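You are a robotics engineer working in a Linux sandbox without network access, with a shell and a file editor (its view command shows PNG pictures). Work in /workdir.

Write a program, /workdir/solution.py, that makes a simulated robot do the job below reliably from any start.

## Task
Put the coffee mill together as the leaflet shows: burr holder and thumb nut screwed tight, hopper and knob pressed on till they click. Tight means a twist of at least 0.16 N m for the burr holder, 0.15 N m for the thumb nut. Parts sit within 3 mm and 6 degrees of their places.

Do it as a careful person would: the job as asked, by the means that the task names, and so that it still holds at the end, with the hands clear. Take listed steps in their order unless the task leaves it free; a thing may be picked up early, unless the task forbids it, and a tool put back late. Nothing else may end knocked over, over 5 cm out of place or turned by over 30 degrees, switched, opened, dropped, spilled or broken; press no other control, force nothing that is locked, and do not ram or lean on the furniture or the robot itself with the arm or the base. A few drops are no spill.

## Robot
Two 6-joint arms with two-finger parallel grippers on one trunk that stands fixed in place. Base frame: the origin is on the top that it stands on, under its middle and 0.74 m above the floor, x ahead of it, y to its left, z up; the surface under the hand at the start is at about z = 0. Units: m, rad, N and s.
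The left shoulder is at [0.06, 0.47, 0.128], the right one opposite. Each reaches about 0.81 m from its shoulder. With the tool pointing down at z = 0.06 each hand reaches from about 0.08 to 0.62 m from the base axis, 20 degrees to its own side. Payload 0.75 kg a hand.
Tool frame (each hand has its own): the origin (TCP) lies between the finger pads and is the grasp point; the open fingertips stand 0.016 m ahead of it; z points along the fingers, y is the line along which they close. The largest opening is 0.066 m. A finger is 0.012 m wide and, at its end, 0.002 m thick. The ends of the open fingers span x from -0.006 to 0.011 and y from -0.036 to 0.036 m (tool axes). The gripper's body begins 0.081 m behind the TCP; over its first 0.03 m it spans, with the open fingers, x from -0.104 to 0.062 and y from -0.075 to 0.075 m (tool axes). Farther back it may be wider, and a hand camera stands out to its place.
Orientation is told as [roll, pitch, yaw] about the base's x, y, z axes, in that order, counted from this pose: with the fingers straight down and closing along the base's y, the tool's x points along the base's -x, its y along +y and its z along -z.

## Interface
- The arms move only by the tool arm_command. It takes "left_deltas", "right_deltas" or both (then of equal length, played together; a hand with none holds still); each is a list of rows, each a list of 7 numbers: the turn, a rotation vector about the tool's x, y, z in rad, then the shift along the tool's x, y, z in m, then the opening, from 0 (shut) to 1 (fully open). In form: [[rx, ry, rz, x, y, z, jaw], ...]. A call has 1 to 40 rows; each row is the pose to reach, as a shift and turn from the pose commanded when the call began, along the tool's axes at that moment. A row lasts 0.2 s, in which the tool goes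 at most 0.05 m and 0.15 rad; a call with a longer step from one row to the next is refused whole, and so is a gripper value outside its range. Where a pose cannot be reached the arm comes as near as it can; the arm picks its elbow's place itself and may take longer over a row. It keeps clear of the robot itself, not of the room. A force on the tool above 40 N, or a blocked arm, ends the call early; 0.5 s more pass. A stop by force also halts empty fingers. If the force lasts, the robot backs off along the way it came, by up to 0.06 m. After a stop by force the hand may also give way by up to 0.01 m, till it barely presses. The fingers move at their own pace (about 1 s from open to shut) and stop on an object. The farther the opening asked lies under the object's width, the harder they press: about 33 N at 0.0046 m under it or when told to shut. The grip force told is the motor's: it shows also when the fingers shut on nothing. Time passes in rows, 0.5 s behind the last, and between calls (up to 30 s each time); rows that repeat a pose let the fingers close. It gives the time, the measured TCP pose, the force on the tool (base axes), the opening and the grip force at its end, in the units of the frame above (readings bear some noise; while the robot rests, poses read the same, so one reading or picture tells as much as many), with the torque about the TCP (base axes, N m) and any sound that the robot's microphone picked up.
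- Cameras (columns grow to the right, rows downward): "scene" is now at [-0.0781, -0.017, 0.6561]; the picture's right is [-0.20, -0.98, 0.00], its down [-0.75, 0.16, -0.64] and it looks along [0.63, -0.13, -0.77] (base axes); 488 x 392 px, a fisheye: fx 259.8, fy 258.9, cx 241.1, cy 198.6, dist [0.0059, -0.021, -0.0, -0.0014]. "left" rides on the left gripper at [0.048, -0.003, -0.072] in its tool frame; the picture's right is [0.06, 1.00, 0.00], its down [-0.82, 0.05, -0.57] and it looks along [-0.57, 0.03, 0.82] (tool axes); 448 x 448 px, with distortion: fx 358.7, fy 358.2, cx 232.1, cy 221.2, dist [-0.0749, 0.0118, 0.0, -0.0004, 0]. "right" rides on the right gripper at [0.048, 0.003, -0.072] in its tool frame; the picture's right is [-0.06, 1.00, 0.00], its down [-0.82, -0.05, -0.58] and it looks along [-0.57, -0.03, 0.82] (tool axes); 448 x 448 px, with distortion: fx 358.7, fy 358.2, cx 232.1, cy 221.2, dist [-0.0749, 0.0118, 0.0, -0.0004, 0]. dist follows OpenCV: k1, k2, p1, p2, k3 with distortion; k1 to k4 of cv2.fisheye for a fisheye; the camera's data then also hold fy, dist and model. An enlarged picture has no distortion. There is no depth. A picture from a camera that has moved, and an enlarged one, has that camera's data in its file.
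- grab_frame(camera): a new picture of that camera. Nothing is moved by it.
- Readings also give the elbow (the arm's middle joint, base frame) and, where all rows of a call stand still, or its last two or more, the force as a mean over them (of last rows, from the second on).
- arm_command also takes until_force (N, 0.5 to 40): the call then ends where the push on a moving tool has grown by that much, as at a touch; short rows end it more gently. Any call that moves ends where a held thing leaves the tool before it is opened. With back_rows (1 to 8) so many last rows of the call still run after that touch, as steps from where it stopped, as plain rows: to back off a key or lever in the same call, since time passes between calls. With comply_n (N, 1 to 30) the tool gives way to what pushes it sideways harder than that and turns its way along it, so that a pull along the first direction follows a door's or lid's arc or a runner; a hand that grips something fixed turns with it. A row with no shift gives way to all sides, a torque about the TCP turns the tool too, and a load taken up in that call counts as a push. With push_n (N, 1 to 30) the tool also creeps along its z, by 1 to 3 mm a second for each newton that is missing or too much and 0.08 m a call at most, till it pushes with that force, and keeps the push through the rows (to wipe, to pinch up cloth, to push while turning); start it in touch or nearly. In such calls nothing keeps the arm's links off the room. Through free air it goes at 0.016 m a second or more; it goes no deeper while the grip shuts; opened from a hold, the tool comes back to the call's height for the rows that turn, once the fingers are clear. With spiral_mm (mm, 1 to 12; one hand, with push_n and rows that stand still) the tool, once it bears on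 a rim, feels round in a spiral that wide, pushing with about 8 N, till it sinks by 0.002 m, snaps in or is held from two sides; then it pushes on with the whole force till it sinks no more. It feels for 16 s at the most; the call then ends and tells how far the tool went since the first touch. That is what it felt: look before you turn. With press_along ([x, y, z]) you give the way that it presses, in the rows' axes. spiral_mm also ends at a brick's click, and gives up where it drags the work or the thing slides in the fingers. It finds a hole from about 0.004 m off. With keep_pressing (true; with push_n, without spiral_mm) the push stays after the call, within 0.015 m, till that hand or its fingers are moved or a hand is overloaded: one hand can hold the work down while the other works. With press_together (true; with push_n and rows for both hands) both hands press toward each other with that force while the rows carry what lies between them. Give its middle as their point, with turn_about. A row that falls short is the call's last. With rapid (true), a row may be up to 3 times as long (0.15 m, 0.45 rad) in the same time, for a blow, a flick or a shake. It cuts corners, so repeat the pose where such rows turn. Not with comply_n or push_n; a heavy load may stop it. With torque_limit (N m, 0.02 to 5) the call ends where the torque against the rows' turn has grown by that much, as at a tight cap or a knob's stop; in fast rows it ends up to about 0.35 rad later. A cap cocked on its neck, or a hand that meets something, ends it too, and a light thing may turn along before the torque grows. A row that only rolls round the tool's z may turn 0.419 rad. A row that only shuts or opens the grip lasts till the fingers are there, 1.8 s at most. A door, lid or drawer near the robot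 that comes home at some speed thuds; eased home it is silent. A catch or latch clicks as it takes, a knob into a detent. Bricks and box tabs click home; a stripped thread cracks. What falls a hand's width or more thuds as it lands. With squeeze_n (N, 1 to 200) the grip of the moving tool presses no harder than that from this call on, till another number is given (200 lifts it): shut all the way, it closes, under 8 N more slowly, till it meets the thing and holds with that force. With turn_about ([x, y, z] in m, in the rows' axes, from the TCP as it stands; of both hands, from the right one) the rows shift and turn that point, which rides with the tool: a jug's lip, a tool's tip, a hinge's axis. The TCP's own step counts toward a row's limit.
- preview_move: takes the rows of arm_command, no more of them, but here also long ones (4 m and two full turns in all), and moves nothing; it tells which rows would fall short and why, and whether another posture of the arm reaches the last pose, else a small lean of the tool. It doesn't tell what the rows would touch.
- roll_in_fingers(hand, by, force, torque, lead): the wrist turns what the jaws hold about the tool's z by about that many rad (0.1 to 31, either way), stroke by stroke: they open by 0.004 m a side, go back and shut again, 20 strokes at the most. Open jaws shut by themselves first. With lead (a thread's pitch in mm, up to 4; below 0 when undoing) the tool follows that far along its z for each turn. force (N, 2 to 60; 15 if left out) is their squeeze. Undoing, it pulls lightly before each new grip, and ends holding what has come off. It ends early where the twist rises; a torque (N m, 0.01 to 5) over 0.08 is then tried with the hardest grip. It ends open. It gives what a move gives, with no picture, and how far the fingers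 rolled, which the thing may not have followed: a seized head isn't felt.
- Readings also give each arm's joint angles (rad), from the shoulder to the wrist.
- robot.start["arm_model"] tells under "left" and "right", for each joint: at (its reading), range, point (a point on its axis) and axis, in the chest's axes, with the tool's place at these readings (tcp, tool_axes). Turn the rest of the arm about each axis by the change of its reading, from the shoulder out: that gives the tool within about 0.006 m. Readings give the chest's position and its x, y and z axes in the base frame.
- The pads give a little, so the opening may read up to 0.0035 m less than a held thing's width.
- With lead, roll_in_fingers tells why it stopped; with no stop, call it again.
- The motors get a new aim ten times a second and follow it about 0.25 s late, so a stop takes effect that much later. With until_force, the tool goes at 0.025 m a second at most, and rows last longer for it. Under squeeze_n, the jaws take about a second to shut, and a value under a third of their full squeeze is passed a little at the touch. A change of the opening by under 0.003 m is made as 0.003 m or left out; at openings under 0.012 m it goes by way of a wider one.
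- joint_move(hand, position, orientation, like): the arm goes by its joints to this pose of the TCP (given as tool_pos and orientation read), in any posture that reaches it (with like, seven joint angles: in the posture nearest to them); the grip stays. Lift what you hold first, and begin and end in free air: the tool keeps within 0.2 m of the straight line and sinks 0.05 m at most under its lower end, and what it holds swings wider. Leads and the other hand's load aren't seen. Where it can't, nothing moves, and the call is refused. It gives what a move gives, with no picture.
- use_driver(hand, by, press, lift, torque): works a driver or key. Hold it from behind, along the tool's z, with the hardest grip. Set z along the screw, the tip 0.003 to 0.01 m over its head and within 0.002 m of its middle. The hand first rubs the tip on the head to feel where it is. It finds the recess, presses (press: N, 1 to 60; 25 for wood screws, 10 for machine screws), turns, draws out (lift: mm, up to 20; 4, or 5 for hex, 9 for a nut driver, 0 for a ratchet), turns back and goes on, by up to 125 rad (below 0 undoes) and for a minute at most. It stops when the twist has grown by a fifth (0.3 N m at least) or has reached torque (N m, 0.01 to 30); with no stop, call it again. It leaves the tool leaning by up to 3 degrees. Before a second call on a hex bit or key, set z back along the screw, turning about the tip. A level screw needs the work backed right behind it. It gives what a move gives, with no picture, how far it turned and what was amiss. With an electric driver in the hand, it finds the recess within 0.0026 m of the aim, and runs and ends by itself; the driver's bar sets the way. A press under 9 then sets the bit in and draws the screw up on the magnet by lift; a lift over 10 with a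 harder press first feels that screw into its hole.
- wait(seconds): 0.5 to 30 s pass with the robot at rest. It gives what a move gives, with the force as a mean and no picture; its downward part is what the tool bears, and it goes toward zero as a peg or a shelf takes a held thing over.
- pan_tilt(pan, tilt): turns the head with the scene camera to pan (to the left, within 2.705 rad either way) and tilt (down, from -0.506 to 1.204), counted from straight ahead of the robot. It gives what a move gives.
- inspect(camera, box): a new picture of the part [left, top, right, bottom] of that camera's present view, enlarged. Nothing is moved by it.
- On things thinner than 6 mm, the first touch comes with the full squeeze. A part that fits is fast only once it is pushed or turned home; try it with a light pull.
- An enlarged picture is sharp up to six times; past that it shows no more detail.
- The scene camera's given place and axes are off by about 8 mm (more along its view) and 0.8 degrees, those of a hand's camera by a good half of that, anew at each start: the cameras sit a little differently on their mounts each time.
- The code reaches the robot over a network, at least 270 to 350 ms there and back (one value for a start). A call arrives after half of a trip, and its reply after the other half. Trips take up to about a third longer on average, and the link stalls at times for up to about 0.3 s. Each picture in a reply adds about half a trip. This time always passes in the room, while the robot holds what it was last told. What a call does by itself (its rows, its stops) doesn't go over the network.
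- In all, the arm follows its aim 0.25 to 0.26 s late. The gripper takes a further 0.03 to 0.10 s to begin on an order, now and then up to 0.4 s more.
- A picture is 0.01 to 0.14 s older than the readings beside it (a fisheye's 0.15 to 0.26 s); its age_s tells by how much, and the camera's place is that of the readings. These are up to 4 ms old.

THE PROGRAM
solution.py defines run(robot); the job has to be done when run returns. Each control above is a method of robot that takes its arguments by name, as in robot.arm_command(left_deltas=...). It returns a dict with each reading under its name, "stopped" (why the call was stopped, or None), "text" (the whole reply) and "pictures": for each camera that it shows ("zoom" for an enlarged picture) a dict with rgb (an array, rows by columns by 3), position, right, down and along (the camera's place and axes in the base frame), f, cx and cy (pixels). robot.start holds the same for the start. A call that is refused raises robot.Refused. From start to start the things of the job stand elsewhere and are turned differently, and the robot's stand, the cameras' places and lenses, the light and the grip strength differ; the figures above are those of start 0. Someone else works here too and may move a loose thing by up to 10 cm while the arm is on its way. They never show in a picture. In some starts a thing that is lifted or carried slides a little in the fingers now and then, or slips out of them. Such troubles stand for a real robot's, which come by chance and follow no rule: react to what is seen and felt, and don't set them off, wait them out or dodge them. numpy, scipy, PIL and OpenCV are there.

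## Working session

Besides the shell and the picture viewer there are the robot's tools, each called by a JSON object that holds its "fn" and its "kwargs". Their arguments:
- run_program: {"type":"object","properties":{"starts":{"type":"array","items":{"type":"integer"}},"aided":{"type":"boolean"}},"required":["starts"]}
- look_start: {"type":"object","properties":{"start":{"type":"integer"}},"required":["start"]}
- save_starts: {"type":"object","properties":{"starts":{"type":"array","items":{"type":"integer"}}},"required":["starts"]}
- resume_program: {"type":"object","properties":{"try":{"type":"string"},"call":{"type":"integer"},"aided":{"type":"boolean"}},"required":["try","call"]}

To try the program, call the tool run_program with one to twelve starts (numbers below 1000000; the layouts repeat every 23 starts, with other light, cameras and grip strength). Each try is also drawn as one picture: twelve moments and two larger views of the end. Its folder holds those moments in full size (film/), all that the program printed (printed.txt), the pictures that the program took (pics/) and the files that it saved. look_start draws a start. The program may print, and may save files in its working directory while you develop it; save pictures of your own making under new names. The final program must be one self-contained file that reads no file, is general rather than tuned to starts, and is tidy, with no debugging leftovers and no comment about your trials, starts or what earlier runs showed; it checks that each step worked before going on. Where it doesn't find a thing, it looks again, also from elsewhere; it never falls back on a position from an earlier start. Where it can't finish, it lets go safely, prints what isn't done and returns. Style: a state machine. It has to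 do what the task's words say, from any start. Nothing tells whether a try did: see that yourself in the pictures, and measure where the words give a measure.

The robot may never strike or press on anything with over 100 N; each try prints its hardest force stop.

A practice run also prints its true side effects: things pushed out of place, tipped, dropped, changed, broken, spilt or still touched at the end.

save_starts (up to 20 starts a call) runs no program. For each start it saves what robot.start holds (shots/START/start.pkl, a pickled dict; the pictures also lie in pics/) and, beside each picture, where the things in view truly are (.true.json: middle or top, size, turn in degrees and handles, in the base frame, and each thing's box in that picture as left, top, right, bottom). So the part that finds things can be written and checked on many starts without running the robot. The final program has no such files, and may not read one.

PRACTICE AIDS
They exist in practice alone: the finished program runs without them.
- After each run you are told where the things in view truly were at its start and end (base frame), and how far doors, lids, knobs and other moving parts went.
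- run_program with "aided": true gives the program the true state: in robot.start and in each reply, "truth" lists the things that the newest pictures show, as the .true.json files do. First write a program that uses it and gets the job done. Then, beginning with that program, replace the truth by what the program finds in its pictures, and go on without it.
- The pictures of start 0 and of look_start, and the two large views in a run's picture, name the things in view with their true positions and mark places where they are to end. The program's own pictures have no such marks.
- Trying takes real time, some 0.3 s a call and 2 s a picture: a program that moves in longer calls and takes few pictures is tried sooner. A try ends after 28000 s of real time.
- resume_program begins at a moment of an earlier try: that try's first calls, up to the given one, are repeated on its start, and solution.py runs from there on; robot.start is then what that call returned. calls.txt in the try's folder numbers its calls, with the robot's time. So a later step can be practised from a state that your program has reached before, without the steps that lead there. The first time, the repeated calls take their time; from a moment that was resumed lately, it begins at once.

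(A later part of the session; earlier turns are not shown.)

```bash
cd /workdir; cat src/70_job*
```

```text
# --------------------------------------------------------------- the job

@dataclass
class Thread:
    pitch: float  # mm
    push: float  # N, while it runs
    hold: float  # N, while it is tightened; this keeps the jar from turning on the table
    opening: float  # mm, between the strokes


THREADS = {'holder': Thread(4, 13, 26, 62), 'nut': Thread(1, 2, 2, 36)}
SEAT_TWIST, TIGHT_TWIST = 0.18, 0.23
MOST_SETBACKS = 12
PIN = np.array([SPECS['knob'].x * MM, 0, 0])
State = Enum('State', 'START SEARCH CALIBRATE PREPARE PICK RIGHT INSERT CHECK FASTEN RECOVER FINISH GIVE_UP END')
CARRYING = State.RIGHT, State.INSERT


class Job:
    """The state machine. Each state is a method that gives the next state or raises Trouble."""

    def __init__(self, robot):
        self.bench = Bench(robot)
        self.finder, self.link, self.parts = Finder(self.bench), self.bench.link, self.bench.parts
        self.to_do, self.uncalibrated = list(self.parts.values()), list(self.bench.arms)
        self.worker, self.helper = self.bench.arms
        self.state, self.failed, self.setbacks, self.grip, self.fastened = State.START, None, 0, None, False

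    @property
    def part(self):
        return self.to_do[0]

    def run(self):
        while self.state is not State.END:
            dev_state(self)  #DEV
            try:
                self.state = getattr(self, self.state.name.lower())()
            except (Trouble, ArithmeticError, LookupError, ValueError) as trouble:
                dev_trace(trouble)  #DEV
                if self.state is not State.RECOVER and self.state is not State.GIVE_UP:
                    self.failed = self.state
                self.state = self.retry(State.RECOVER, trouble)

    def retry(self, state, reason):
        """Goes on with this state after a setback, unless there have been too many."""
        print(f'{self.state.name.lower()}: {reason}')
        dev_log(self.bench, 'TROUBLE', reason)  #DEV
        self.setbacks += 1
        if self.state is State.GIVE_UP:
            return State.END
        return state if self.setbacks <= MOST_SETBACKS else State.GIVE_UP

    # States

    def start(self):
        """Takes the hands out of the head's view and finds the trays."""
        for arm in self.bench.arms:
            arm.swing(arm.q)
        for arm in self.bench.arms:
            self.bench.rest(arm)
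        if self.finder.head is None:
            self.finder.aim_head()
        self.finder.find_trays()
        return State.SEARCH

    def search(self):
        """Finds the loose parts."""
        for arm in self.bench.arms:
            self.bench.rest(arm)
        self.finder.survey()
        if self.part.shape is None:
            self.finder.scout(self.part)
        if self.part.shape is None:
            self.part.upset = True
            raise Trouble(f'the {self.part.name} is nowhere to be seen')
        return State.CALIBRATE if self.uncalibrated else State.PREPARE

    def calibrate(self):
        """Learns where each hand and its camera truly are, then picks the place to build the mill."""
        bench = self.bench
        while self.uncalibrated:
            arm = self.uncalibrated[0]
            bench.calibrate_camera(arm)
            known = [part for part in bench.loose_parts() if part.shape]
            nearest = min(known, key=lambda part: np.linalg.norm(part.pose().p - arm.shoulder)).pose().p
            group = [part for part in known if np.linalg.norm(part.pose().p - nearest) < 0.16]
            group.sort(key=lambda part: -part.width)
            middle = np.mean([part.pose().p for part in group], 0)
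            for aside, down in ((0, 70), (-70, 60), (70, 60)):
                yaw = bearing(middle - arm.shoulder) + aside * DEG
                bench.travel(arm, bench.looking_pose(arm, middle, yaw, down * DEG, 0.26))
                if not bench.study(arm, group, 0.03):
                    raise Trouble(f'the {arm.side} camera shows none of the parts')
            bench.rest(arm)
            self.uncalibrated.pop(0)
        bench.rims = self.finder.rims()
        others = cKDTree(bench.obstacles(*(arm.tool for arm in bench.arms))[:, :2])
        spots = np.array([(x, y, 0) for x in (160, 155, 150, 145) for y in range(-30, 31, 10)]) * MM
        cost = np.linalg.norm(spots - (0.16, 0, 0), axis=1) + 5 * np.maximum(0.04 - others.query(spots[:, :2])[0], 0)
        bench.spot.place(None, Pose(p=spots[cost.argmin()]), slack())
        return State.PREPARE

    def prepare(self):
        """Chooses the hand for the part; the other one watches. Nut and knob need the crank where it can get at it."""
        bench, part = self.bench, self.part
        if part.shape is None:
            return State.SEARCH
        self.worker, self.grip = bench.plan_grip(part, [self.worker] if part.parent else bench.arms)
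        self.helper, self.fastened = bench.other(self.worker), False
        bench.watch(self.helper)
        if part.name == 'nut' and part.parent is None:
            self.aim_crank(self.parts['crank'], bearing(self.helper.shoulder - self.parts['jar'].pose().p))
        elif part.name == 'knob' and part.parent is None:
            self.aim_crank(self.parts['nut'], 0.0)
        return State.PICK

    def pick(self):
        """Goes over the part, makes sure that nothing has been moved, and takes it."""
        bench, arm, part = self.bench, self.worker, self.part
        known = [loose for loose in bench.loose_parts() if loose.shape]
        bench.hover(arm, part, self.grip)
        if part.upset and part.parent is None:
            part.forget()
        self.finder.review(arm.camera.look())
        gone = [loose.name for loose in known if loose.shape is None]
        if gone:
            return self.retry(State.SEARCH, f'not in its place any more: {", ".join(gone)}')
        self.grip = bench.plan_grip(part, [arm])[1]
        bench.hover(arm, part, self.grip)
        part.taken_at = part.pose() if part.parent is None else part.taken_at
        bench.take(arm, part, self.grip)
        part.attach(arm.tool, slack(1, 0.5, 0.8, 2))
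        bench.study(arm, [part])
        return State.RIGHT if part.fallen() else State.INSERT

    def right(self):
        """Lays a fallen part ready in the yard or, if it has been taken aslant there, tips it up a quarter turn."""
        bench, arm, part = self.bench, self.worker, self.part
        yard, aslant = bench.yard(arm, part), self.grip.axis[2] > -0.9
        tool = yard @ (hand_pose((0, 0, 0), 0, TIP_TO) if aslant else hand_pose((0, 0, 0), np.pi * (self.grip.R[0, 0] > 0)))

        def over_table(clear):
            return tool.shifted((clear - tool.world(bench.moving_cloud(arm))[:, 2].min()) * UP)

        arm.go(bench.raised(arm, arm.tool.pose(), 0.03), step=0.01, push=0)
        bench.travel(arm, over_table(0.03))
        part.loosen(slack(2, 2, 4, 4))
        bench.study(arm, [part])
        arm.go(over_table(6 * MM))
        arm.go(over_table(-1 * MM), step=0.003, push=0)
        dev_log(bench, 'set down', ps(part.pose()), dev_force(bench, arm))  #DEV
        bench.let_go(arm, None)
        bench.withdraw(arm)
        return self.retry(State.PREPARE, f'the {part.name} had fallen over')

    def insert(self):
        """Carries the part to the mill, lines it up with both cameras and lowers it into its place."""
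        bench, arm, part, spec = self.bench, self.worker, self.part, self.part.spec
        bench.withdraw(arm)
        spin = self.choose_spin()
        bench.travel(arm, self.holding(spec.gates[0] * MM + 14 * MM, spin))
        part.loosen(slack(2, 2, 4, 4))
        if part.name == 'crank':
            part.base.loosen(slack(spin=15))
        if not self.look():
            raise Trouble(f'the {part.name} is not to be seen in the {arm.side} hand')
        self.link.heard = ''
        for gate in spec.gates:
            self.line_up((gate + 3) * MM, spin)
            if gate != spec.gates[-1]:
                self.lower((gate - 3) * MM, spin)
        for height in between(np.array(spec.gates[-1] + 3.0), np.array(spec.rest - 0.5), 5.5)[1:]:
            self.lower(height * MM, spin)
        bench.let_go(arm, part.base)
        part.loosen(slack(0, 1.5, 6 if part.name == 'crank' else 1.5))
        bench.withdraw(arm)
        return State.CHECK

    def check(self):
        """Looks how the part sits, and decides whether to take it again, fasten it or go on."""
        part, spec = self.part, self.part.spec
        if part.parent is not part.base:
            return State.PREPARE
        if not self.look():
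            part.forget()
            raise Trouble(f'the {part.name} is not on the mill')
        if spec.period:
            self.bench.find_spin(self.worker.camera.look(part.cloud(), 6 * MM), part)
        seating = part.seating()
        height, aside = seating.p[2] / MM, np.linalg.norm(seating.p[:2]) / MM
        dev_log(self.bench, 'SEATING', part.name, self.fastened, ps(seating))  #DEV
        amiss = aside > spec.stray or height > spec.rest + 3.5 or seating.lean > spec.sag * DEG
        if amiss and not self.fastened:
            return self.retry(State.PREPARE, f'the {part.name} does not sit right')
        if self.fastened and height > spec.seat + 2.5:
            self.fastened = False
            raise Trouble(f'the {part.name} stands {height - spec.seat:.1f} mm over its seat')
        if spec.seat < spec.rest and not self.fastened:
            return State.FASTEN
        self.note_fitted(self.to_do.pop(0))
        self.setbacks, self.fastened = 0, False
        return State.PREPARE if self.to_do else State.FINISH

    def fasten(self):
        {'holder': self.screw, 'hopper': self.press_hopper, 'nut': self.screw_nut, 'knob': self.pinch_knob}[
            self.part.name]()
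        self.fastened = True
        return State.CHECK

    def recover(self):
        """Frees the hands after a setback and looks for the mill; only a part being carried stays in the fingers."""
        bench = self.bench
        for arm in (self.worker, self.helper):
            if arm.load and self.failed not in CARRYING:
                bench.let_go(arm, arm.load.base)
            elif not arm.load:
                arm.open(FULL_OPENING if arm.is_level() or not self.to_do else max(arm.width, self.part.spec.opening * MM))
            bench.withdraw(arm)
        if self.uncalibrated:
            return State.START
        bench.watch(self.helper)
        if bench.mill() and not bench.study(self.helper, bench.mill()):
            self.finder.find_mill(self.helper)
        if self.worker.load:
            return self.failed
        if self.failed is State.INSERT and not self.part.shape and np.linalg.norm(self.part.seating().p[:2]) < 0.02:
            # It has slipped out right over its place, and may have fallen into it.
            self.part.found(self.part.over_place(self.part.spec.rest * MM, self.part.seating().yaw), slack())
            self.part.attach(self.part.base, slack(2, 5, 4, 10))
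        return State.CHECK if self.to_do else State.FINISH

    def finish(self):
        """Takes the hands away and has a last look at the whole mill."""
        outer = [self.parts[name] for name in ('hopper', 'holder', 'crank', 'nut', 'knob')]
        seen = set()
        for arm in (self.helper, self.worker):
            self.bench.watch(arm)
            seen.update(self.bench.study(arm, outer))
        for arm in self.bench.arms:
            self.bench.rest(arm)
        missing = [part.name for part in outer if part not in seen]
        print(f'Not seen in place at the end: {", ".join(missing)}' if missing else 'The mill is put together.')
        return State.END

    def give_up(self):
        """Says what is left to do, puts a held part back and takes the hands away."""
        print('Not done:', ', '.join(part.name for part in self.to_do) or 'the last look')
        bench, arm = self.bench, self.worker
        if arm.load and self.failed in CARRYING:
            goal = arm.load.taken_at @ arm.load.value.inverse()
            bench.withdraw(arm)
            bench.travel(arm, bench.raised(arm, goal, 0.04))
            arm.go(goal, step=0.008, push=0)
        if arm.load:
            bench.let_go(arm, None)
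        for arm in (self.worker, self.helper):
            bench.withdraw(arm)
            bench.rest(arm)
        return State.END

    # Putting a part on

    def look(self):
        """Looks at the part and at what it goes on with both hands' cameras; tells whether the part was seen."""
        marks = self.marks()
        seen = {part for arm in (self.helper, self.worker) for part in self.bench.study(arm, marks + [self.part])}
        if marks and seen.isdisjoint(marks):
            raise Trouble('the mill is not in its place')
        return self.part in seen

    def marks(self):
        return [self.parts[name] for name in self.part.spec.marks]

    def holding(self, height, spin):
        """The tool's pose that holds the part at this height over its place."""
        return self.part.over_place(height, spin) @ self.part.value.inverse()

    def choose_spin(self):
        """The part's turn on its base at which the hand's camera looks across the helper's view."""
        spec, arm = self.part.spec, self.worker
        spins = np.arange(0, 360, spec.key or 15) * DEG
        for spin in sorted(spins, key=lambda s: self.holding(0, s).R[0, 0]):
            if arm.reaches(*(self.holding(z * MM, spin) for z in (spec.gates[0] + 16, spec.seat)), roll=ROLL_RANGE - 0.2):
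                return spin
        raise Trouble(f'the {arm.side} hand cannot bring the {self.part.name} to the mill')

    def line_up(self, height, spin):
        for attempt in range(7):
            self.worker.go(self.holding(height, spin), step=0.01)
            self.worker.settle(self.holding(height, spin), 0.5 * MM)
            self.look()
            seating = self.part.seating()
            dev_log(self.bench, 'line_up', round(height / MM), ps(seating), 'want', round(spin / DEG))  #DEV
            error = max(np.linalg.norm(seating.p[:2]) / (0.45 * MM), abs(seating.p[2] - height) / (1.5 * MM),
                        seating.lean / (1.2 * DEG), abs(wrap(seating.yaw - spin)) / (2 * DEG) * bool(self.part.spec.key))
            if error < 1 + 0.25 * attempt:
                return
        raise Trouble(f'the {self.part.name} will not line up')

    def lower(self, height, spin):
        for push in (0, 2):
            self.worker.go(self.holding(height, spin), step=0.003, push=push)
            self.bench.study(self.helper, self.marks() + [self.part])
            dev_log(self.bench, 'lower', round(height / MM, 1), ps(self.part.seating()), dev_force(self.bench, self.worker))  #DEV
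            if self.part.seating().p[2] < height + 3.5 * MM:
                return
        raise Trouble(f'the {self.part.name} does not go in')

    def note_fitted(self, part):
        """A fitted part sits true on its base; only the jar may stand anywhere, and the crank sags at first."""
        seating = part.seating()
        across, lean = {'jar': (100, 0.05), 'spindle': (0.3, 0.5), 'crank': (0.3, 20)}.get(part.name, (0.2, 0.2))
        part.tie(Pose(seating.upright().R, np.array([part.spec.x, 0, part.spec.seat]) * MM), slack(across, 0.1, lean, 90))
        part.fitted = True

    # Fastening

    def grip_for_turning(self, part, angle):
        """The wrist's roll and the grip on a part of the mill from which it can best be turned clockwise by angle."""
        arm = self.worker
        options = [(arm.angles_for(part.stance() @ grip), grip) for grip in map(part.grip, part.spins(5))]
        options = [(arm.roll_sign * q[5], grip) for q, grip in options if q is not None and abs(q[5]) < ROLL_RANGE]
        if not options:
            raise Trouble(f'the {arm.side} hand cannot reach the {part.name}')
        return min(options, key=lambda option: abs(option[0] + angle / 2))

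    def take_on_mill(self, part, grip):
        self.bench.hover(self.worker, part, grip, 0.02)
        self.bench.take(self.worker, part, grip)

    def aim_crank(self, handle, heading):
        """Turns the spindle, by the crank's hub or by the nut, till the crank points this way."""
        bench, arm, crank, spindle = self.bench, self.worker, self.parts['crank'], self.parts['spindle']
        for _ in range(3):
            angle = wrap(crank.pose().yaw - heading)
            if abs(angle) < 7 * DEG:
                return
            self.take_on_mill(handle, self.grip_for_turning(handle, angle)[1])
            before = arm.rolled
            arm.roll(np.clip(before + angle, -ROLL_RANGE, ROLL_RANGE) - before, 0.15, 0.12)
            spindle.nudge([0, 0, 0, 0, 0, before - arm.rolled])
            spindle.loosen(slack(0, 0, 1, 3))
            bench.let_go(arm, spindle)
            self.note_fitted(handle)
            crank.loosen(slack(0, 0.3, 2))
            bench.withdraw(arm)
            for eye in (self.helper, arm):
                bench.study(eye, [self.parts['hopper'], crank])
        raise Trouble('the crank does not turn')

    def screw(self):
        """Screws the part down stroke by stroke till the twist rises at its seat, and tightens it."""
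        bench, arm, part, thread = self.bench, self.worker, self.part, THREADS[self.part.name]
        self.take_on_mill(part, self.grip_for_turning(part, 2 * ROLL_RANGE)[1])
        for _ in range(int((part.spec.rest - part.spec.seat) / thread.pitch) + 6):
            turns_left, before = (part.seating().p[2] / MM - part.spec.seat) / thread.pitch, arm.rolled
            arm.press(thread.push)
            seated = arm.roll(ROLL_RANGE - 0.1 - before, 0.3 if turns_left > 2 else 0.08, SEAT_TWIST)
            dev_log(bench, 'stroke', seated, round(turns_left, 2), round(arm.rolled - before, 2), dev_force(bench, arm))  #DEV
            tight = seated and self.tighten(thread)
            turned = arm.rolled - before
            part.nudge([0, 0, -np.clip(turned / (2 * np.pi), 0, max(turns_left, 0)) * thread.pitch * MM, 0, 0, -turned])
            part.loosen(slack(spin=10 if seated else 2))
            self.parts['jar'].loosen(slack(3 if seated else 1))
            self.parts['spindle'].loosen(slack(0, 0, 0.5, 6 if seated else 3))
            bench.let_go(arm, part.base, thread.opening * MM)
            if tight:
                return bench.withdraw(arm)
            roll, grip = self.grip_for_turning(part, 2 * ROLL_RANGE)
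            arm.roll(roll - arm.rolled)
            if not self.look():
                raise Trouble(f'the {part.name} is not on its thread')
            dev_log(bench, 'regrip', ps(part.seating()))  #DEV
            bench.shut_on(arm, part, grip)
        raise Trouble(f'the {part.name} does not come tight')

    def tighten(self, thread):
        """Turns on very slowly; tells whether the part has held more than the twist that makes it tight."""
        arm = self.worker
        room = min(0.6, ROLL_RANGE + 0.05 - arm.rolled)
        if room < 0.1:
            return False
        arm.press(thread.hold)
        before = arm.rolled  #DEV
        tight = arm.roll(room, 0.02, TIGHT_TWIST)
        dev_log(self.bench, 'tighten', tight, round(arm.rolled - before, 3), dev_force(self.bench, arm))  #DEV
        return tight

    def press_hopper(self):
        """Presses on the hopper's rim with the fingertips, harder and harder, till it clicks."""
        arm, part = self.worker, self.part

        def on_rim(clear):
            return hand_pose(part.pose().world((part.height + clear + TIP) * UP), self.setbacks * 0.7 % np.pi)

        arm.open(52 * MM)
        arm.go(on_rim(4 * MM))
        self.look()
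        arm.settle(on_rim(2 * MM))
        arm.go(on_rim(-0.5 * MM), step=0.002, push=0)
        for force in (8, 16, 19, 22, 25, 28, 31, 34):
            if not self.clicked():
                arm.press(force)
                dev_log(self.bench, 'press', force, dev_force(self.bench, arm), self.link.heard)  #DEV
        arm.press(0)
        self.bench.withdraw(arm)
        if not self.clicked():
            raise Trouble('the hopper has not clicked')

    def clicked(self):
        return 'snap' in self.link.heard or 'click' in self.link.heard

    def reach_crank(self, pose_at, opening, parts):
        """Brings the helper's level fingers to the crank's end; pose_at gives their pose so far short of it."""
        arm = self.helper
        arm.jaw = opening / FULL_OPENING
        self.bench.move(arm, pose_at(0.06))
        for short in (0.04, 0.032):
            if self.parts['crank'] not in self.bench.study(arm, parts):
                raise Trouble(f'the {arm.side} camera does not show the crank')
            arm.go(pose_at(short))
        arm.go(pose_at(0), step=0.008)
        self.bench.study(arm, parts)
        arm.settle(pose_at(0), 1 * MM)
        dev_miss(self.bench, arm, pose_at(0), 'level')  #DEV

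    def screw_nut(self):
        """The helper's fingers stand on both sides of the crank's end, so that the spindle cannot turn along."""
        crank = self.parts['crank']

        def beside_disc(short):
            out = crank.pose().yaw
            return level_pose(crank.pose().world(PIN + 8 * MM * UP) + short * level(out), out + np.pi, 0)

        self.reach_crank(beside_disc, 36 * MM, [self.parts['hopper'], crank])
        self.screw()
        self.helper.open(FULL_OPENING)
        self.bench.withdraw(self.helper)
        crank.loosen(slack(0, 0.5, 3))
        self.bench.watch(self.helper)

    def pinch_knob(self):
        """The helper squeezes knob and crank together between its fingers, which puts no load on the mill."""
        crank, knob, arm = self.parts['crank'], self.part, self.helper

        def round_knob(short):
            out = crank.pose().yaw + arm.sign * np.pi / 2
            middle = crank.pose().world(PIN + (knob.spec.seat * MM + knob.height + 1 * MM) / 2 * UP)
            return level_pose(middle + (short + 5 * MM) * level(out), out + np.pi, arm.sign * np.pi / 2)

        self.bench.rest(self.worker)
        self.reach_crank(round_knob, FULL_OPENING, [crank, knob])
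        arm.open(0)
        dev_log(self.bench, 'pinch', arm.width, self.link.heard)  #DEV
        arm.open(FULL_OPENING)
        self.bench.withdraw(arm)
        knob.loosen(slack(0.3, 2, 1))
        self.bench.watch(self.worker)
        if not self.clicked():
            raise Trouble('the knob has not clicked')


def run(robot):
    Job(robot).run()
```

```bash
cd /workdir; cat dev/build.py; cat dev/t_hunt.py; cat dev/show.py; cat dev/lib.py; cat dev/ed.py; cat dev/x_tumble.py; ls runs | tail -20
```

```text
"""build.py [exp.py]  -> solution.py (dev build with hooks);  build.py final -> clean build"""
import sys,glob,re
final=len(sys.argv)>1 and sys.argv[1]=='final'
parts=[open(f).read() for f in sorted(glob.glob('/workdir/src/[0-9]*.py'))]
s=''.join(parts)
if final:
    s=''.join(l for l in s.splitlines(True) if '#DEV' not in l)
    s=re.sub(r'\n{4,}','\n\n\n',s).rstrip()+'\n'
else:
    s+='\n'+open('/workdir/dev/hooks.py').read()
    for a in sys.argv[1:]:
        s+='\n'+(open(a).read() if a.endswith('.py') else a+'\n')
compile(s,'solution.py','exec')
open('/workdir/solution.py','w').write(s)
print(len(s.splitlines()),'lines')
exec(open('/workdir/dev/lib.py').read())
for a in sys.argv[1:]:
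    run,n,name=a.split(':'); b,v=load_view(glob.glob(f'runs/{run}/views/v{int(n):03d}_*.pkl')[0])
    f=Finder(b); part=b.parts[name]; part.forget(); part.upset=True; t=v.truth.get(name) or {}
    s=''; t0=time.time()
    for lie in ((0,0,0),*part.fall.lies):
        r=[]
        for p in f.hunt(v,part,lie):
            sc,q=f.trial(v,part,p); r.append((sc-0.05*p.axis@part.pose().axis,q))
        sc,q=max(r,key=lambda x:x[0]); s+=f' | {lie} {sc:.2f}@{q.p[0]*1e3:.0f},{q.p[1]*1e3:.0f} y{np.degrees(q.yaw):.0f}'
    print(a,v.camera.name,s,'truth',t.get('centre'),t.get('tilt'),t.get('yaw'),f'{time.time()-t0:.0f}s')
"""show.py size cols run:view[r] ...   (r = raw)"""
exec(open('/workdir/dev/lib.py').read())
from PIL import ImageDraw
size,cols=int(sys.argv[1]),int(sys.argv[2]); ims=[]
for a in sys.argv[3:]:
    d,a=a.split(':'); d=glob.glob(f'/workdir/runs/{d}')[0] if glob.glob(f'/workdir/runs/{d}') else glob.glob(f'/workdir/runs/{d}*')[0]
    n=int(''.join(c for c in a if c.isdigit())); f=glob.glob(f'{d}/views/v{n:03d}_*.pkl')[0]
    b,v=load_view(f); names=[k for k in os.path.basename(f)[:-4].split('_')[2].split('-') if k]
    bodies=[] if 'r' in a else [v.camera.parent if k=='hand' else b.parts[k] for k in names]
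    if 'h' in a: bodies+=[x.tool for x in b.arms]
    v.rgb=(255*(v.rgb/255.)**0.7).astype(np.uint8)
    im=draw(v,bodies,size/v.rgb.shape[1])
    if v.pose().R[2,1]>0.8: im=im.rotate(180)
    ImageDraw.Draw(im).text((2,2),os.path.basename(d)+' '+os.path.basename(f)[:-4],fill=(255,255,0)); ims.append(im)
out=Image.new('RGB',(size*cols,size*((len(ims)+cols-1)//cols)))
for i,im in enumerate(ims): out.paste(im,(i%cols*size,i//cols*size))
out.save('/tmp/m.png')
import glob,pickle,json,sys
exec(''.join(open(f).read() for f in sorted(glob.glob('/workdir/src/[1-8]*.py'))),globals())
exec(open('/workdir/dev/hooks.py').read(),globals())
def sub(f,a,b,n=1):
    s=open(f).read(); assert s.count(a)>=1,(f,a); assert n==0 or s.count(a)==n,(f,a,s.count(a)); open(f,'w').write(s.replace(a,b))
def span(f,a,b,new):
    s=open(f).read(); assert s.count(a)==1,(a,s.count(a)); i=s.index(a); j=s.index(b,i+1) if b else len(s); open(f,'w').write(s[:i]+new+s[j:])
G,S,B,A,N,F,J=['/workdir/src/'+x for x in '10_geometry.py 20_shapes.py 30_belief.py 40_arm.py 50_bench.py 60_finder.py 70_job.py'.split()]
# turns parts over with the program's own tipping primitive, taking pictures
STARTS=[[0.3399, 0.0998, 0.2317], [0.3966, 0.4703, 0.2793], [0.3254, 0.1414, 0.2818], [0.4315, 0.3855, 0.2333]]
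PLAN={0:['holder','jar'],1:['ring','hopper'],2:['nut','spindle'],3:['knob','crank']}
Job.aim_crank=lambda *a:None
_stance,_fallen,_spins=Part.stance,Part.fallen,Part.spins
def tr(job,part):
    t=DEV['truth'].get(part.name); c=part.cloud(); 
    dev_log(job.bench,'RESULT',part.name,part.shape is not None,np.round((c.min(0)+c.max(0))*500),f'lean {np.degrees(part.pose().lean):.0f} truth',np.round(np.multiply(t['centre'],1000)),t['tilt'])
def x_find(job,part):
    b=job.bench; job.state=State.SEARCH; job.search(); tr(job,part)
def x_round(job,part):
    b=job.bench
    job.to_do.remove(part); job.to_do.insert(0,part)
    if part.upset and part.shape:
        p=part.cloud().mean(0); arm=job.worker; b.travel(arm,b.looking_pose(arm,p,bearing(p-arm.shoulder)+0.5,55*DEG,0.16))
        part.forget(); job.finder.review(arm.camera.look()); tr(job,part)
    if part.shape is None: x_find(job,part)
    up=part.pose().R[2]
    if up[2]<-0.7 or part.name=='spindle' and up[2]<0.7: return True
    sign,axis=((1,0) if part.name=='crank' else (1,1)) if up[2]>0.7 else (-1,2)
    spin_ok=up[2]>0.7 and part.name!='crank'
    def stance(self):
        if self is not part: return _stance(self)
        pose=self.pose(); w=pose.world(np.multiply(self.fall.waist,MM))
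        return Pose(about_z(bearing(sign*pose.R[:,axis])),(*w[:2],max(w[2],self.cloud()[:,2].min()+9*MM)))
    Part.stance=stance; Part.fallen=lambda self: self is part or _fallen(self)
    Part.spins=lambda self,step: [s*DEG for s in range(0,360,step) if spin_ok or s%180==0]
    job.worker,job.grip=b.plan_grip(part,b.arms); job.helper=b.other(job.worker); arm=job.worker
    b.hover(arm,part,job.grip); b.study(arm,[part],0.03)
    b.take(arm,part,job.grip); part.attach(arm.tool,slack(1,.5,.8,2)); b.study(arm,[part])
    job.state=State.RIGHT; job.right(); job.setbacks=0; part.upset=True
def run(robot):
    DEV['robot']=robot; job=Job(robot)
    def until(f,state):
        DEV['stop']=f; job.state=state
        try: job.run()
        except StopIteration: pass
    until(lambda j: j.state is State.PREPARE,State.START)
    k=int(np.argmin([np.linalg.norm(np.subtract(robot.start['left_tool_pos'],p)) for p in STARTS]))
    HOME={n:p.pose().upright() for n,p in job.parts.items()}
    for name in PLAN[k]:
        part=job.parts[name]
        for _ in range(5):
            try:
                if x_round(job,part): break
            except Trouble as t:
                dev_log(job.bench,'XTROUBLE',t)
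                for a in job.bench.arms:
                    if a.load: job.bench.let_go(a,None)
                    a.open(0.066); job.bench.withdraw(a); job.bench.rest(a)
                part.forget()
            finally: Part.stance,Part.fallen,Part.spins=_stance,_fallen,_spins
        dev_log(job.bench,'XREAL',name)
        def stop(j):
            if j.state in (State.PREPARE,State.RIGHT): tr(j,part)
            return j.state is State.INSERT
        part.forget()
        until(stop,State.PREPARE); job.setbacks=0
        a=job.worker
        if a.load:
            b=job.bench; b.withdraw(a); g=HOME[name]@a.load.value.inverse()
            g=min((Pose(about_z(s)@g.R,HOME[name].p+about_z(s)@(g.p-HOME[name].p)) for s in ([0] if name=='crank' else np.arange(0,6,1))),key=lambda g:abs(wrap(g.yaw+np.pi-bearing(g.p-a.shoulder))))
            try:
                b.travel(a,b.raised(a,g,0.04)); a.go(g,0.008,0)
            except Trouble as t: dev_log(b,'XTROUBLE',t)
            b.let_go(a,None); b.withdraw(a); part.upset=False
        for a in job.bench.arms: job.bench.rest(a)
030_start39
030_start40
030_start45
031_start36
032_start26
032_start36
033_start26
033_start36
034_start0
034_start1
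034_start2
034_start3
035_start0
035_start1
035_start2
035_start3
036_start0
036_start1
036_start2
036_start3
```

```bash
cd /workdir; cat dev/hooks.py; cat dev/dims.py | head -80
```

```text
from PIL import Image
import pickle, time, os, glob, traceback
np.set_printoptions(precision=2,suppress=True,linewidth=200)
NAMES={'coffee mill jar':'jar','burr holder':'holder','mill spindle':'spindle','ring burr':'ring','mill hopper':'hopper','mill crank':'crank','thumb nut':'nut','crank knob':'knob'}
def truth_pose(t):
    p=np.array([*t['centre'][:2],t['foot_top_z'][0]]); R=about_z(t['yaw']*DEG)
    if t['name']=='mill crank': p=p-R[:,0]*0.0404
    return Pose(R,p)
def draw(view,bodies,scale=1):
    im=cv2.resize(view.rgb,None,fx=scale,fy=scale,interpolation=cv2.INTER_CUBIC)
    for b in bodies:
        if b.shape is None: continue
        _,uv,_=view.edges(b,max(2,7/scale))
        for u,v in (uv+0.5)*scale-0.5: cv2.circle(im,(int(round(u*4)),int(round(v*4))),3,(0,255,255),-1,cv2.LINE_AA,2)
    return Image.fromarray(im)
DEV=dict(calls=0,views=0,scores=[],truth={},seen={})
def dev_log(bench,*a):
    with open('log.txt','a') as f: print(f"[{DEV['calls']:3d} {bench.link.reply['t']:6.1f}]",*a,file=f)
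def ps(p):
    return f"{np.round(p.p*1000,1).tolist()} lean {np.round(np.degrees(p.axis[:2]),1).tolist()} yaw {np.degrees(p.yaw):.1f}"
class _P(pickle.Pickler):
    def persistent_id(self,o):
        if isinstance(o,type) and o.__name__ in globals() and globals()[o.__name__] is o: return ('c',o.__name__)
        if isinstance(o,State): return ('e',o.name)
        if o is DEV.get('robot') and o is not None: return ('r',)
        if isinstance(o,Spec): return ('p',[n for n,s in SPECS.items() if s is o][0])
        if isinstance(o,np.ndarray) and o.ndim==3 and o.size>100000: return ('n',)
        if isinstance(o,np.ndarray) and o.ndim==2 and o.size>100000: return ('n',)
        if isinstance(o,Shape):
            for n,s in SHAPES.items():
                if s is o: return ('s',n)
            return ('h',2*abs(o.lines[0][0][1])+0.00014)
class _U(pickle.Unpickler):
    def persistent_load(self,i):
        k=i[0]
        return globals()[i[1]] if k=='c' else SHAPES[i[1]] if k=='s' else State[i[1]] if k=='e' else SPECS[i[1]] if k=='p' else None if k=='n' else hand_shape(i[1]) if k=='h' else DEV.get('robot')
def save(o,name):
    with open(name,'wb') as f: _P(f).dump(o)
def load(name):
    with open(name,'rb') as f: return _U(f).load()
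def dev_score(part,score): DEV['scores'].append(f"{getattr(part,'name','hand')}:{score:.2f}")
def dev_before(bench): DEV['before']=bench.belief.snapshot()
def dev_scores(parts,scores,weights,gain=None):
    DEV['scores'].append(('' if gain is None else '| ')+' '.join(f"{p.name}:{s:.2f}"+(f"/{w*w:.0f}" if gain is None and (s<0.68) else '') for p,s,w in zip(parts,scores,weights))+('' if gain is None else f" gain {gain:.2f}"+('!' if gain>0.04 else '')))
def dev_follow(arm,path,heading,push):
    with open('follow.pkl','ab') as f: pickle.dump(dict(call=DEV['calls'],t=arm.link.reply['t'],side=arm.side,q0=DEV['q0'][0],aim0=arm.solve(DEV['q0'][1],DEV['q0'][0]),path=np.array(path),heading=heading,push=push,q=arm.q,trim=arm.trim.copy(),lag=arm.lag(path[-1],heading),mid=arm.lag(path[-1],0),load=arm.load and arm.load.name,reply={k:v for k,v in arm.link.reply.items() if k.startswith(arm.side)}),f)
def dev_spin(part,spin,scores): DEV['scores'].append(f"spin({part.name}):{np.degrees(spin):.0f}/{max(scores):.2f}/{np.median(scores):.2f}")
def dev_finds(bench,finds):
    DEV['finds']=finds
    if finds: dev_log(bench,'finds',' '.join(f"{p.name}:{s:.2f}@{q.p[0]*1000:.0f},{q.p[1]*1000:.0f}/{np.degrees(q.lean):.0f}" for s,q,_,p in sorted(finds,key=lambda f:-f[0]) if s>0.5))
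def dev_view(bench,view,bodies):
    DEV['views']+=1
    tag=f"v{DEV['views']:03d}_{view.camera.name[0]}_{'-'.join(getattr(b,'name','hand') for b in bodies)}"
    os.makedirs('views',exist_ok=True)
    view.before=DEV.pop('before',None)
    save((bench,view,cv2.imencode('.png',view.rgb)[1].tobytes(),dict(DEV['seen'])),'views/'+tag+'.pkl')
    dev_log(bench,'   ',tag[:6],' '.join(DEV['scores'])); DEV['scores'].clear()
def load_view(name):
    b,v,png,v_truth=load(name); v.rgb=cv2.imdecode(np.frombuffer(png,np.uint8),1); v.__dict__.pop('grain',None); v.truth=v_truth
    v.smooth=cv2.GaussianBlur(v.rgb.astype(np.float32),(0,0),0.8); return b,v
def dev_state(job):
    DEV['robot']=job.link.robot; name=job.to_do[0].name if job.to_do else '-'
    dev_log(job.bench,'STATE',job.state.name,name,job.worker.side,f'cpu {time.process_time():.0f}')
    save((job,{k:DEV[k] for k in('calls','views')}),f"cp_{DEV['calls']:04d}_{job.state.name}_{name}.pkl")
    if DEV.get('stop') and DEV['stop'](job): job.state=State.END; raise StopIteration
def dev_trace(t):
    if not isinstance(t,Trouble): traceback.print_exc()
def dev_miss(b,arm,g,tag=''):
    t=arm.tool.pose(); dev_log(b,'miss',tag,arm.side,(t.p-g.p)*1000,np.degrees(turn_vector(t.R@g.R.T)),dev_force(b,arm))
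def dev_force(b,arm):
    r=b.link.reply; s=arm.side
    return f"F {np.round(r.get(s+'_mean force',r[s+'_wrist_force']),1).tolist()} T {r[s+'_wrist_torque']}"
_call=Link.call
def _counted(self,name,**kw):
    DEV['calls']+=1
    r=_call(self,name,**kw)
    if r.get('truth') and r.get('pictures'):
        DEV['seen']={NAMES[t['name']]:t for t in r['truth'] if t['name'] in NAMES}; DEV['truth'].update(DEV['seen'])
    with open('replies.txt','a') as f: f.write(f"--- {DEV['calls']} {name} { {k:(v if 'deltas' not in k else len(v)) for k,v in kw.items()} }\n{r['text']}\n")
    if r.get('stopped') or r.get('heard'):
        with open('log.txt','a') as f: print(f"[{DEV['calls']:3d}] stopped:",r.get('stopped'),'heard:',r.get('heard'),file=f)
    return r
Link.call=_counted
def resume(robot,run,call,state=''):
    DEV['robot']=robot
    job,d=load(sorted(glob.glob(f'/workdir/runs/{run}*/cp_{call:04d}_{state}*.pkl'),key=os.path.getmtime)[-1]); DEV.update(d)
    job.link.robot=robot
    return job
def run(robot):
    DEV['robot']=robot
    try: (resume(robot,*DEV['resume']) if 'resume' in DEV else Job(robot)).run()
    except StopIteration: pass
import sys,json,glob,pickle; sys.path.insert(0,'dev')
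from vision import *
from PIL import Image
from scipy.spatial import cKDTree
np.set_printoptions(precision=2,suppress=True,linewidth=200)
T={t['name']:t for t in json.load(open('shots/2/pics/000_scene.true.json'))['things']}
zs=sorted(glob.glob('runs/004_start2/pics/*zoom.png'))
names=['burr holder','ring burr','thumb nut','crank knob','mill spindle','mill hopper','mill crank','coffee mill jar']
pics={n:[] for n in names}
for i,z in enumerate(zs):
    pic=json.load(open(z[:-3]+'json')); pic['rgb']=np.array(Image.open(z).convert('RGB')); pics[names[i//2]].append(pic)
for e in pickle.load(open('runs/007_start2/log.pkl','rb'))['log']:
    for n in names:
        if e['tag']=='s_'+n.split()[-1]: pics[n].append(e['pic'])
class P(dict):
    __getattr__=dict.__getitem__
M={}
M['coffee mill jar']=(dict(z1=6,r1=29,z2=58,r2=24,r3=21),lambda p:Shape().lathe([(0,0),(30,0),(30,p.z1),(p.r1,p.z1),(p.r1,p.z2),(p.r2,p.z2),(p.r2,72),(p.r3,72),(p.r3,p.z2),(0,p.z2)],edges=[1,2,4,6,7]))
M['burr holder']=(dict(r0=28.6,z1=17,r1=25,r2=21,r3=15.5,r4=10.5,zp=24,rp=3),lambda p:Shape().lathe([(0,0),(p.r0,0),(p.r0,13),(29,13),(29,p.z1),(p.r1,p.z1),(p.r1,29),(p.r2,29),(p.r2,p.z1),(p.r3,p.z1),(p.r3,14),(p.r4,14),(p.r4,p.z1),(p.rp,p.z1),(p.rp,p.zp),(0,p.zp)],edges=[1,4,6,9,12,14]))
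M['mill spindle']=(dict(z1=6,r1=10.5,z2=17,r2=6,r3=5,z3=57,a=3.75,z4=69,r5=3),lambda p:Shape().lathe([(0,0),(12.5,0),(12.5,p.z1),(p.r1,p.z1),(p.r2,p.z2),(p.r3,p.z2),(p.r3,p.z3),(0,p.z3)],edges=[1,2,4,6]).box((-p.a,-p.a,p.z3),(p.a,p.a,p.z4)).lathe([(p.r5,p.z4),(p.r5,82),(2,83),(0,83)],edges=[2]))
M['ring burr']=(dict(r1=13.5,r2=9,z2=14,w=3,z3=4,z4=13,l=24.5),lambda p:Shape().lathe([(0,0),(19.5,0),(19.5,22),(p.r1,22),(p.r2,p.z2),(0,p.z2)],edges=[1,2,3,4]).box((19.3,-p.w,p.z3),(p.l,p.w,p.z4)).box((-p.l,-p.w,p.z3),(-19.3,p.w,p.z4)))
M['mill hopper']=(dict(r1=25.5,r2=10.3,r3=6.2),lambda p:Shape().lathe([(0,0),(29,0),(29,50),(p.r1,50),(p.r1,0)],edges=[1,2,3]).lathe([(p.r3,42),(p.r2,42),(p.r2,50),(p.r3,50),(p.r3,42)],edges=[2,3]))
M['thumb nut']=(dict(z1=14,r1=7.7,r0=11.8),lambda p:Shape().lathe([(0,0),(p.r0,0),(p.r0,p.z1),(p.r1,18),(0,18)],edges=[1,2,3]))
M['crank knob']=(dict(r0=10,z1=20,z2=28,r1=8.4),lambda p:Shape().lathe([(0,0),(p.r0,0),(14,p.z1),(14,p.z2),(p.r1,33),(0,33)],edges=[1,2,3,4]))
def crank(p):
    s=Shape().box((-50,-p.h,0),(-50+2*p.h,p.h,p.zh)).box((-50+2*p.h,-p.w,0),(50-2*p.rd+1,p.w,p.zb)).lathe([(0,0),(p.rd,0),(p.rd,p.zd),(p.rp,p.zd),(p.rp,25),(p.rp-1,26),(0,26)],edges=[1,2],at=(50-p.rd,0))
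    c=np.array([[-1,-1],[1,-1],[1,1],[-1,1],[-1,-1]])*p.a+[-50+p.h,0]
    s.lines+=[(np.r_[a,p.zh]*MM,np.r_[b,p.zh]*MM) for a,b in zip(c[:-1],c[1:])]
    return s
M['mill crank']=(dict(h=10,zh=12,w=5.5,rd=11,zb=6,zd=6,rp=3.7,a=4),crank)
k=0
for n in (sys.argv[1:] or names):
    p0,make=M[n]; p=P(p0); t=T[n]
    b=Body(make(p),about_z(np.radians(t['yaw'])),[*t['centre'][:2],t['foot_top_z'][0]],[0]*6)
    views=[]
    for pic in pics[n]:
        v=View(pic,[.01]*3+[.02]*3); R0,q0=v.R.copy(),v.p.copy(); cands=[]
        for dz in np.arange(-0.016,0.0161,0.004):
          for roll in (-0.06,-0.03,0,0.03,0.06):
            v.R=R0@about_z(roll); v.p=q0+dz*R0[:,2]
            d,s,_=search(v,b,[b],90)
            cands.append((s,v.R@turn([d[1]/v.pic.f[0],-d[0]/v.pic.f[0],0]),v.p.copy()))
        s,v.R,v.p=max(cands,key=lambda c:c[0])
        v.trust([.01]*3+[.02]*3)
        adjust([v],[b],reaches=(8,6,5,4)); views.append(v)
    keys=list(p)
    for reach in (8,6,6,4,4,3,3,2,2,2):
        rows=[];rs=[];ws=[]
        for i,v in enumerate(views):
            b.shape=make(p); Pp,uv,nn,K=visible_edges(v,b,[b]); off,con=find_edges(v.pic,uv,nn,reach)
            W=b.world(Pp); d=np.stack([((v.pixel(W+e*1e-5)-uv)*nn).sum(1)/1e-5 for e in np.eye(3)],1)
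            J=np.zeros((len(uv),len(keys)+6*len(views))); J[:,len(keys)+6*i:len(keys)+6*i+6]=np.c_[-d,-np.cross(W-v.p,d)]
            for j,key in enumerate(keys):
                q=P(p); q[key]+=0.1; Q,_,KQ=make(q).outline(b.local(v.p),0.00005); uq=v.pixel(b.world(Q))
                _,ix=cKDTree(np.c_[Q*1000,KQ*100]).query(np.c_[Pp*1000,K*100]); J[:,j]=((uq[ix]-uv)*nn).sum(1)/0.1
            rows.append(J); rs.append(off); ws.append(np.clip((con-0.008)/0.03,0,1)/(1+(off/(0.5*reach))**2)**2)
        J=np.vstack(rows); r=np.concatenate(rs); w=np.concatenate(ws)
        sl=np.r_[[1.0]*len(keys),np.concatenate([v.slack for v in views])]
        dr=np.r_[[p[q]-p0[q] for q in keys],np.concatenate([v.drift() for v in views])]
        H=J.T@(J*w[:,None])+np.diag(1/sl**2); x=np.linalg.solve(H,J.T@(w*r)-dr/sl**2)
        for j,key in enumerate(keys): p[key]+=x[j]
        for v,d in zip(views,x[len(keys):].reshape(-1,6)): v.p=v.p+d[:3]; v.R=turn(d[3:])@v.R
    print(n,{a:round(float(c),2) for a,c in p.items()},'inl',round(np.mean(abs(r)<1),2))
    b.shape=make(p)
    for v in views: Image.fromarray(draw(v,[b],1)).save(f'/tmp/d_{k:02d}.png'); k+=1
```

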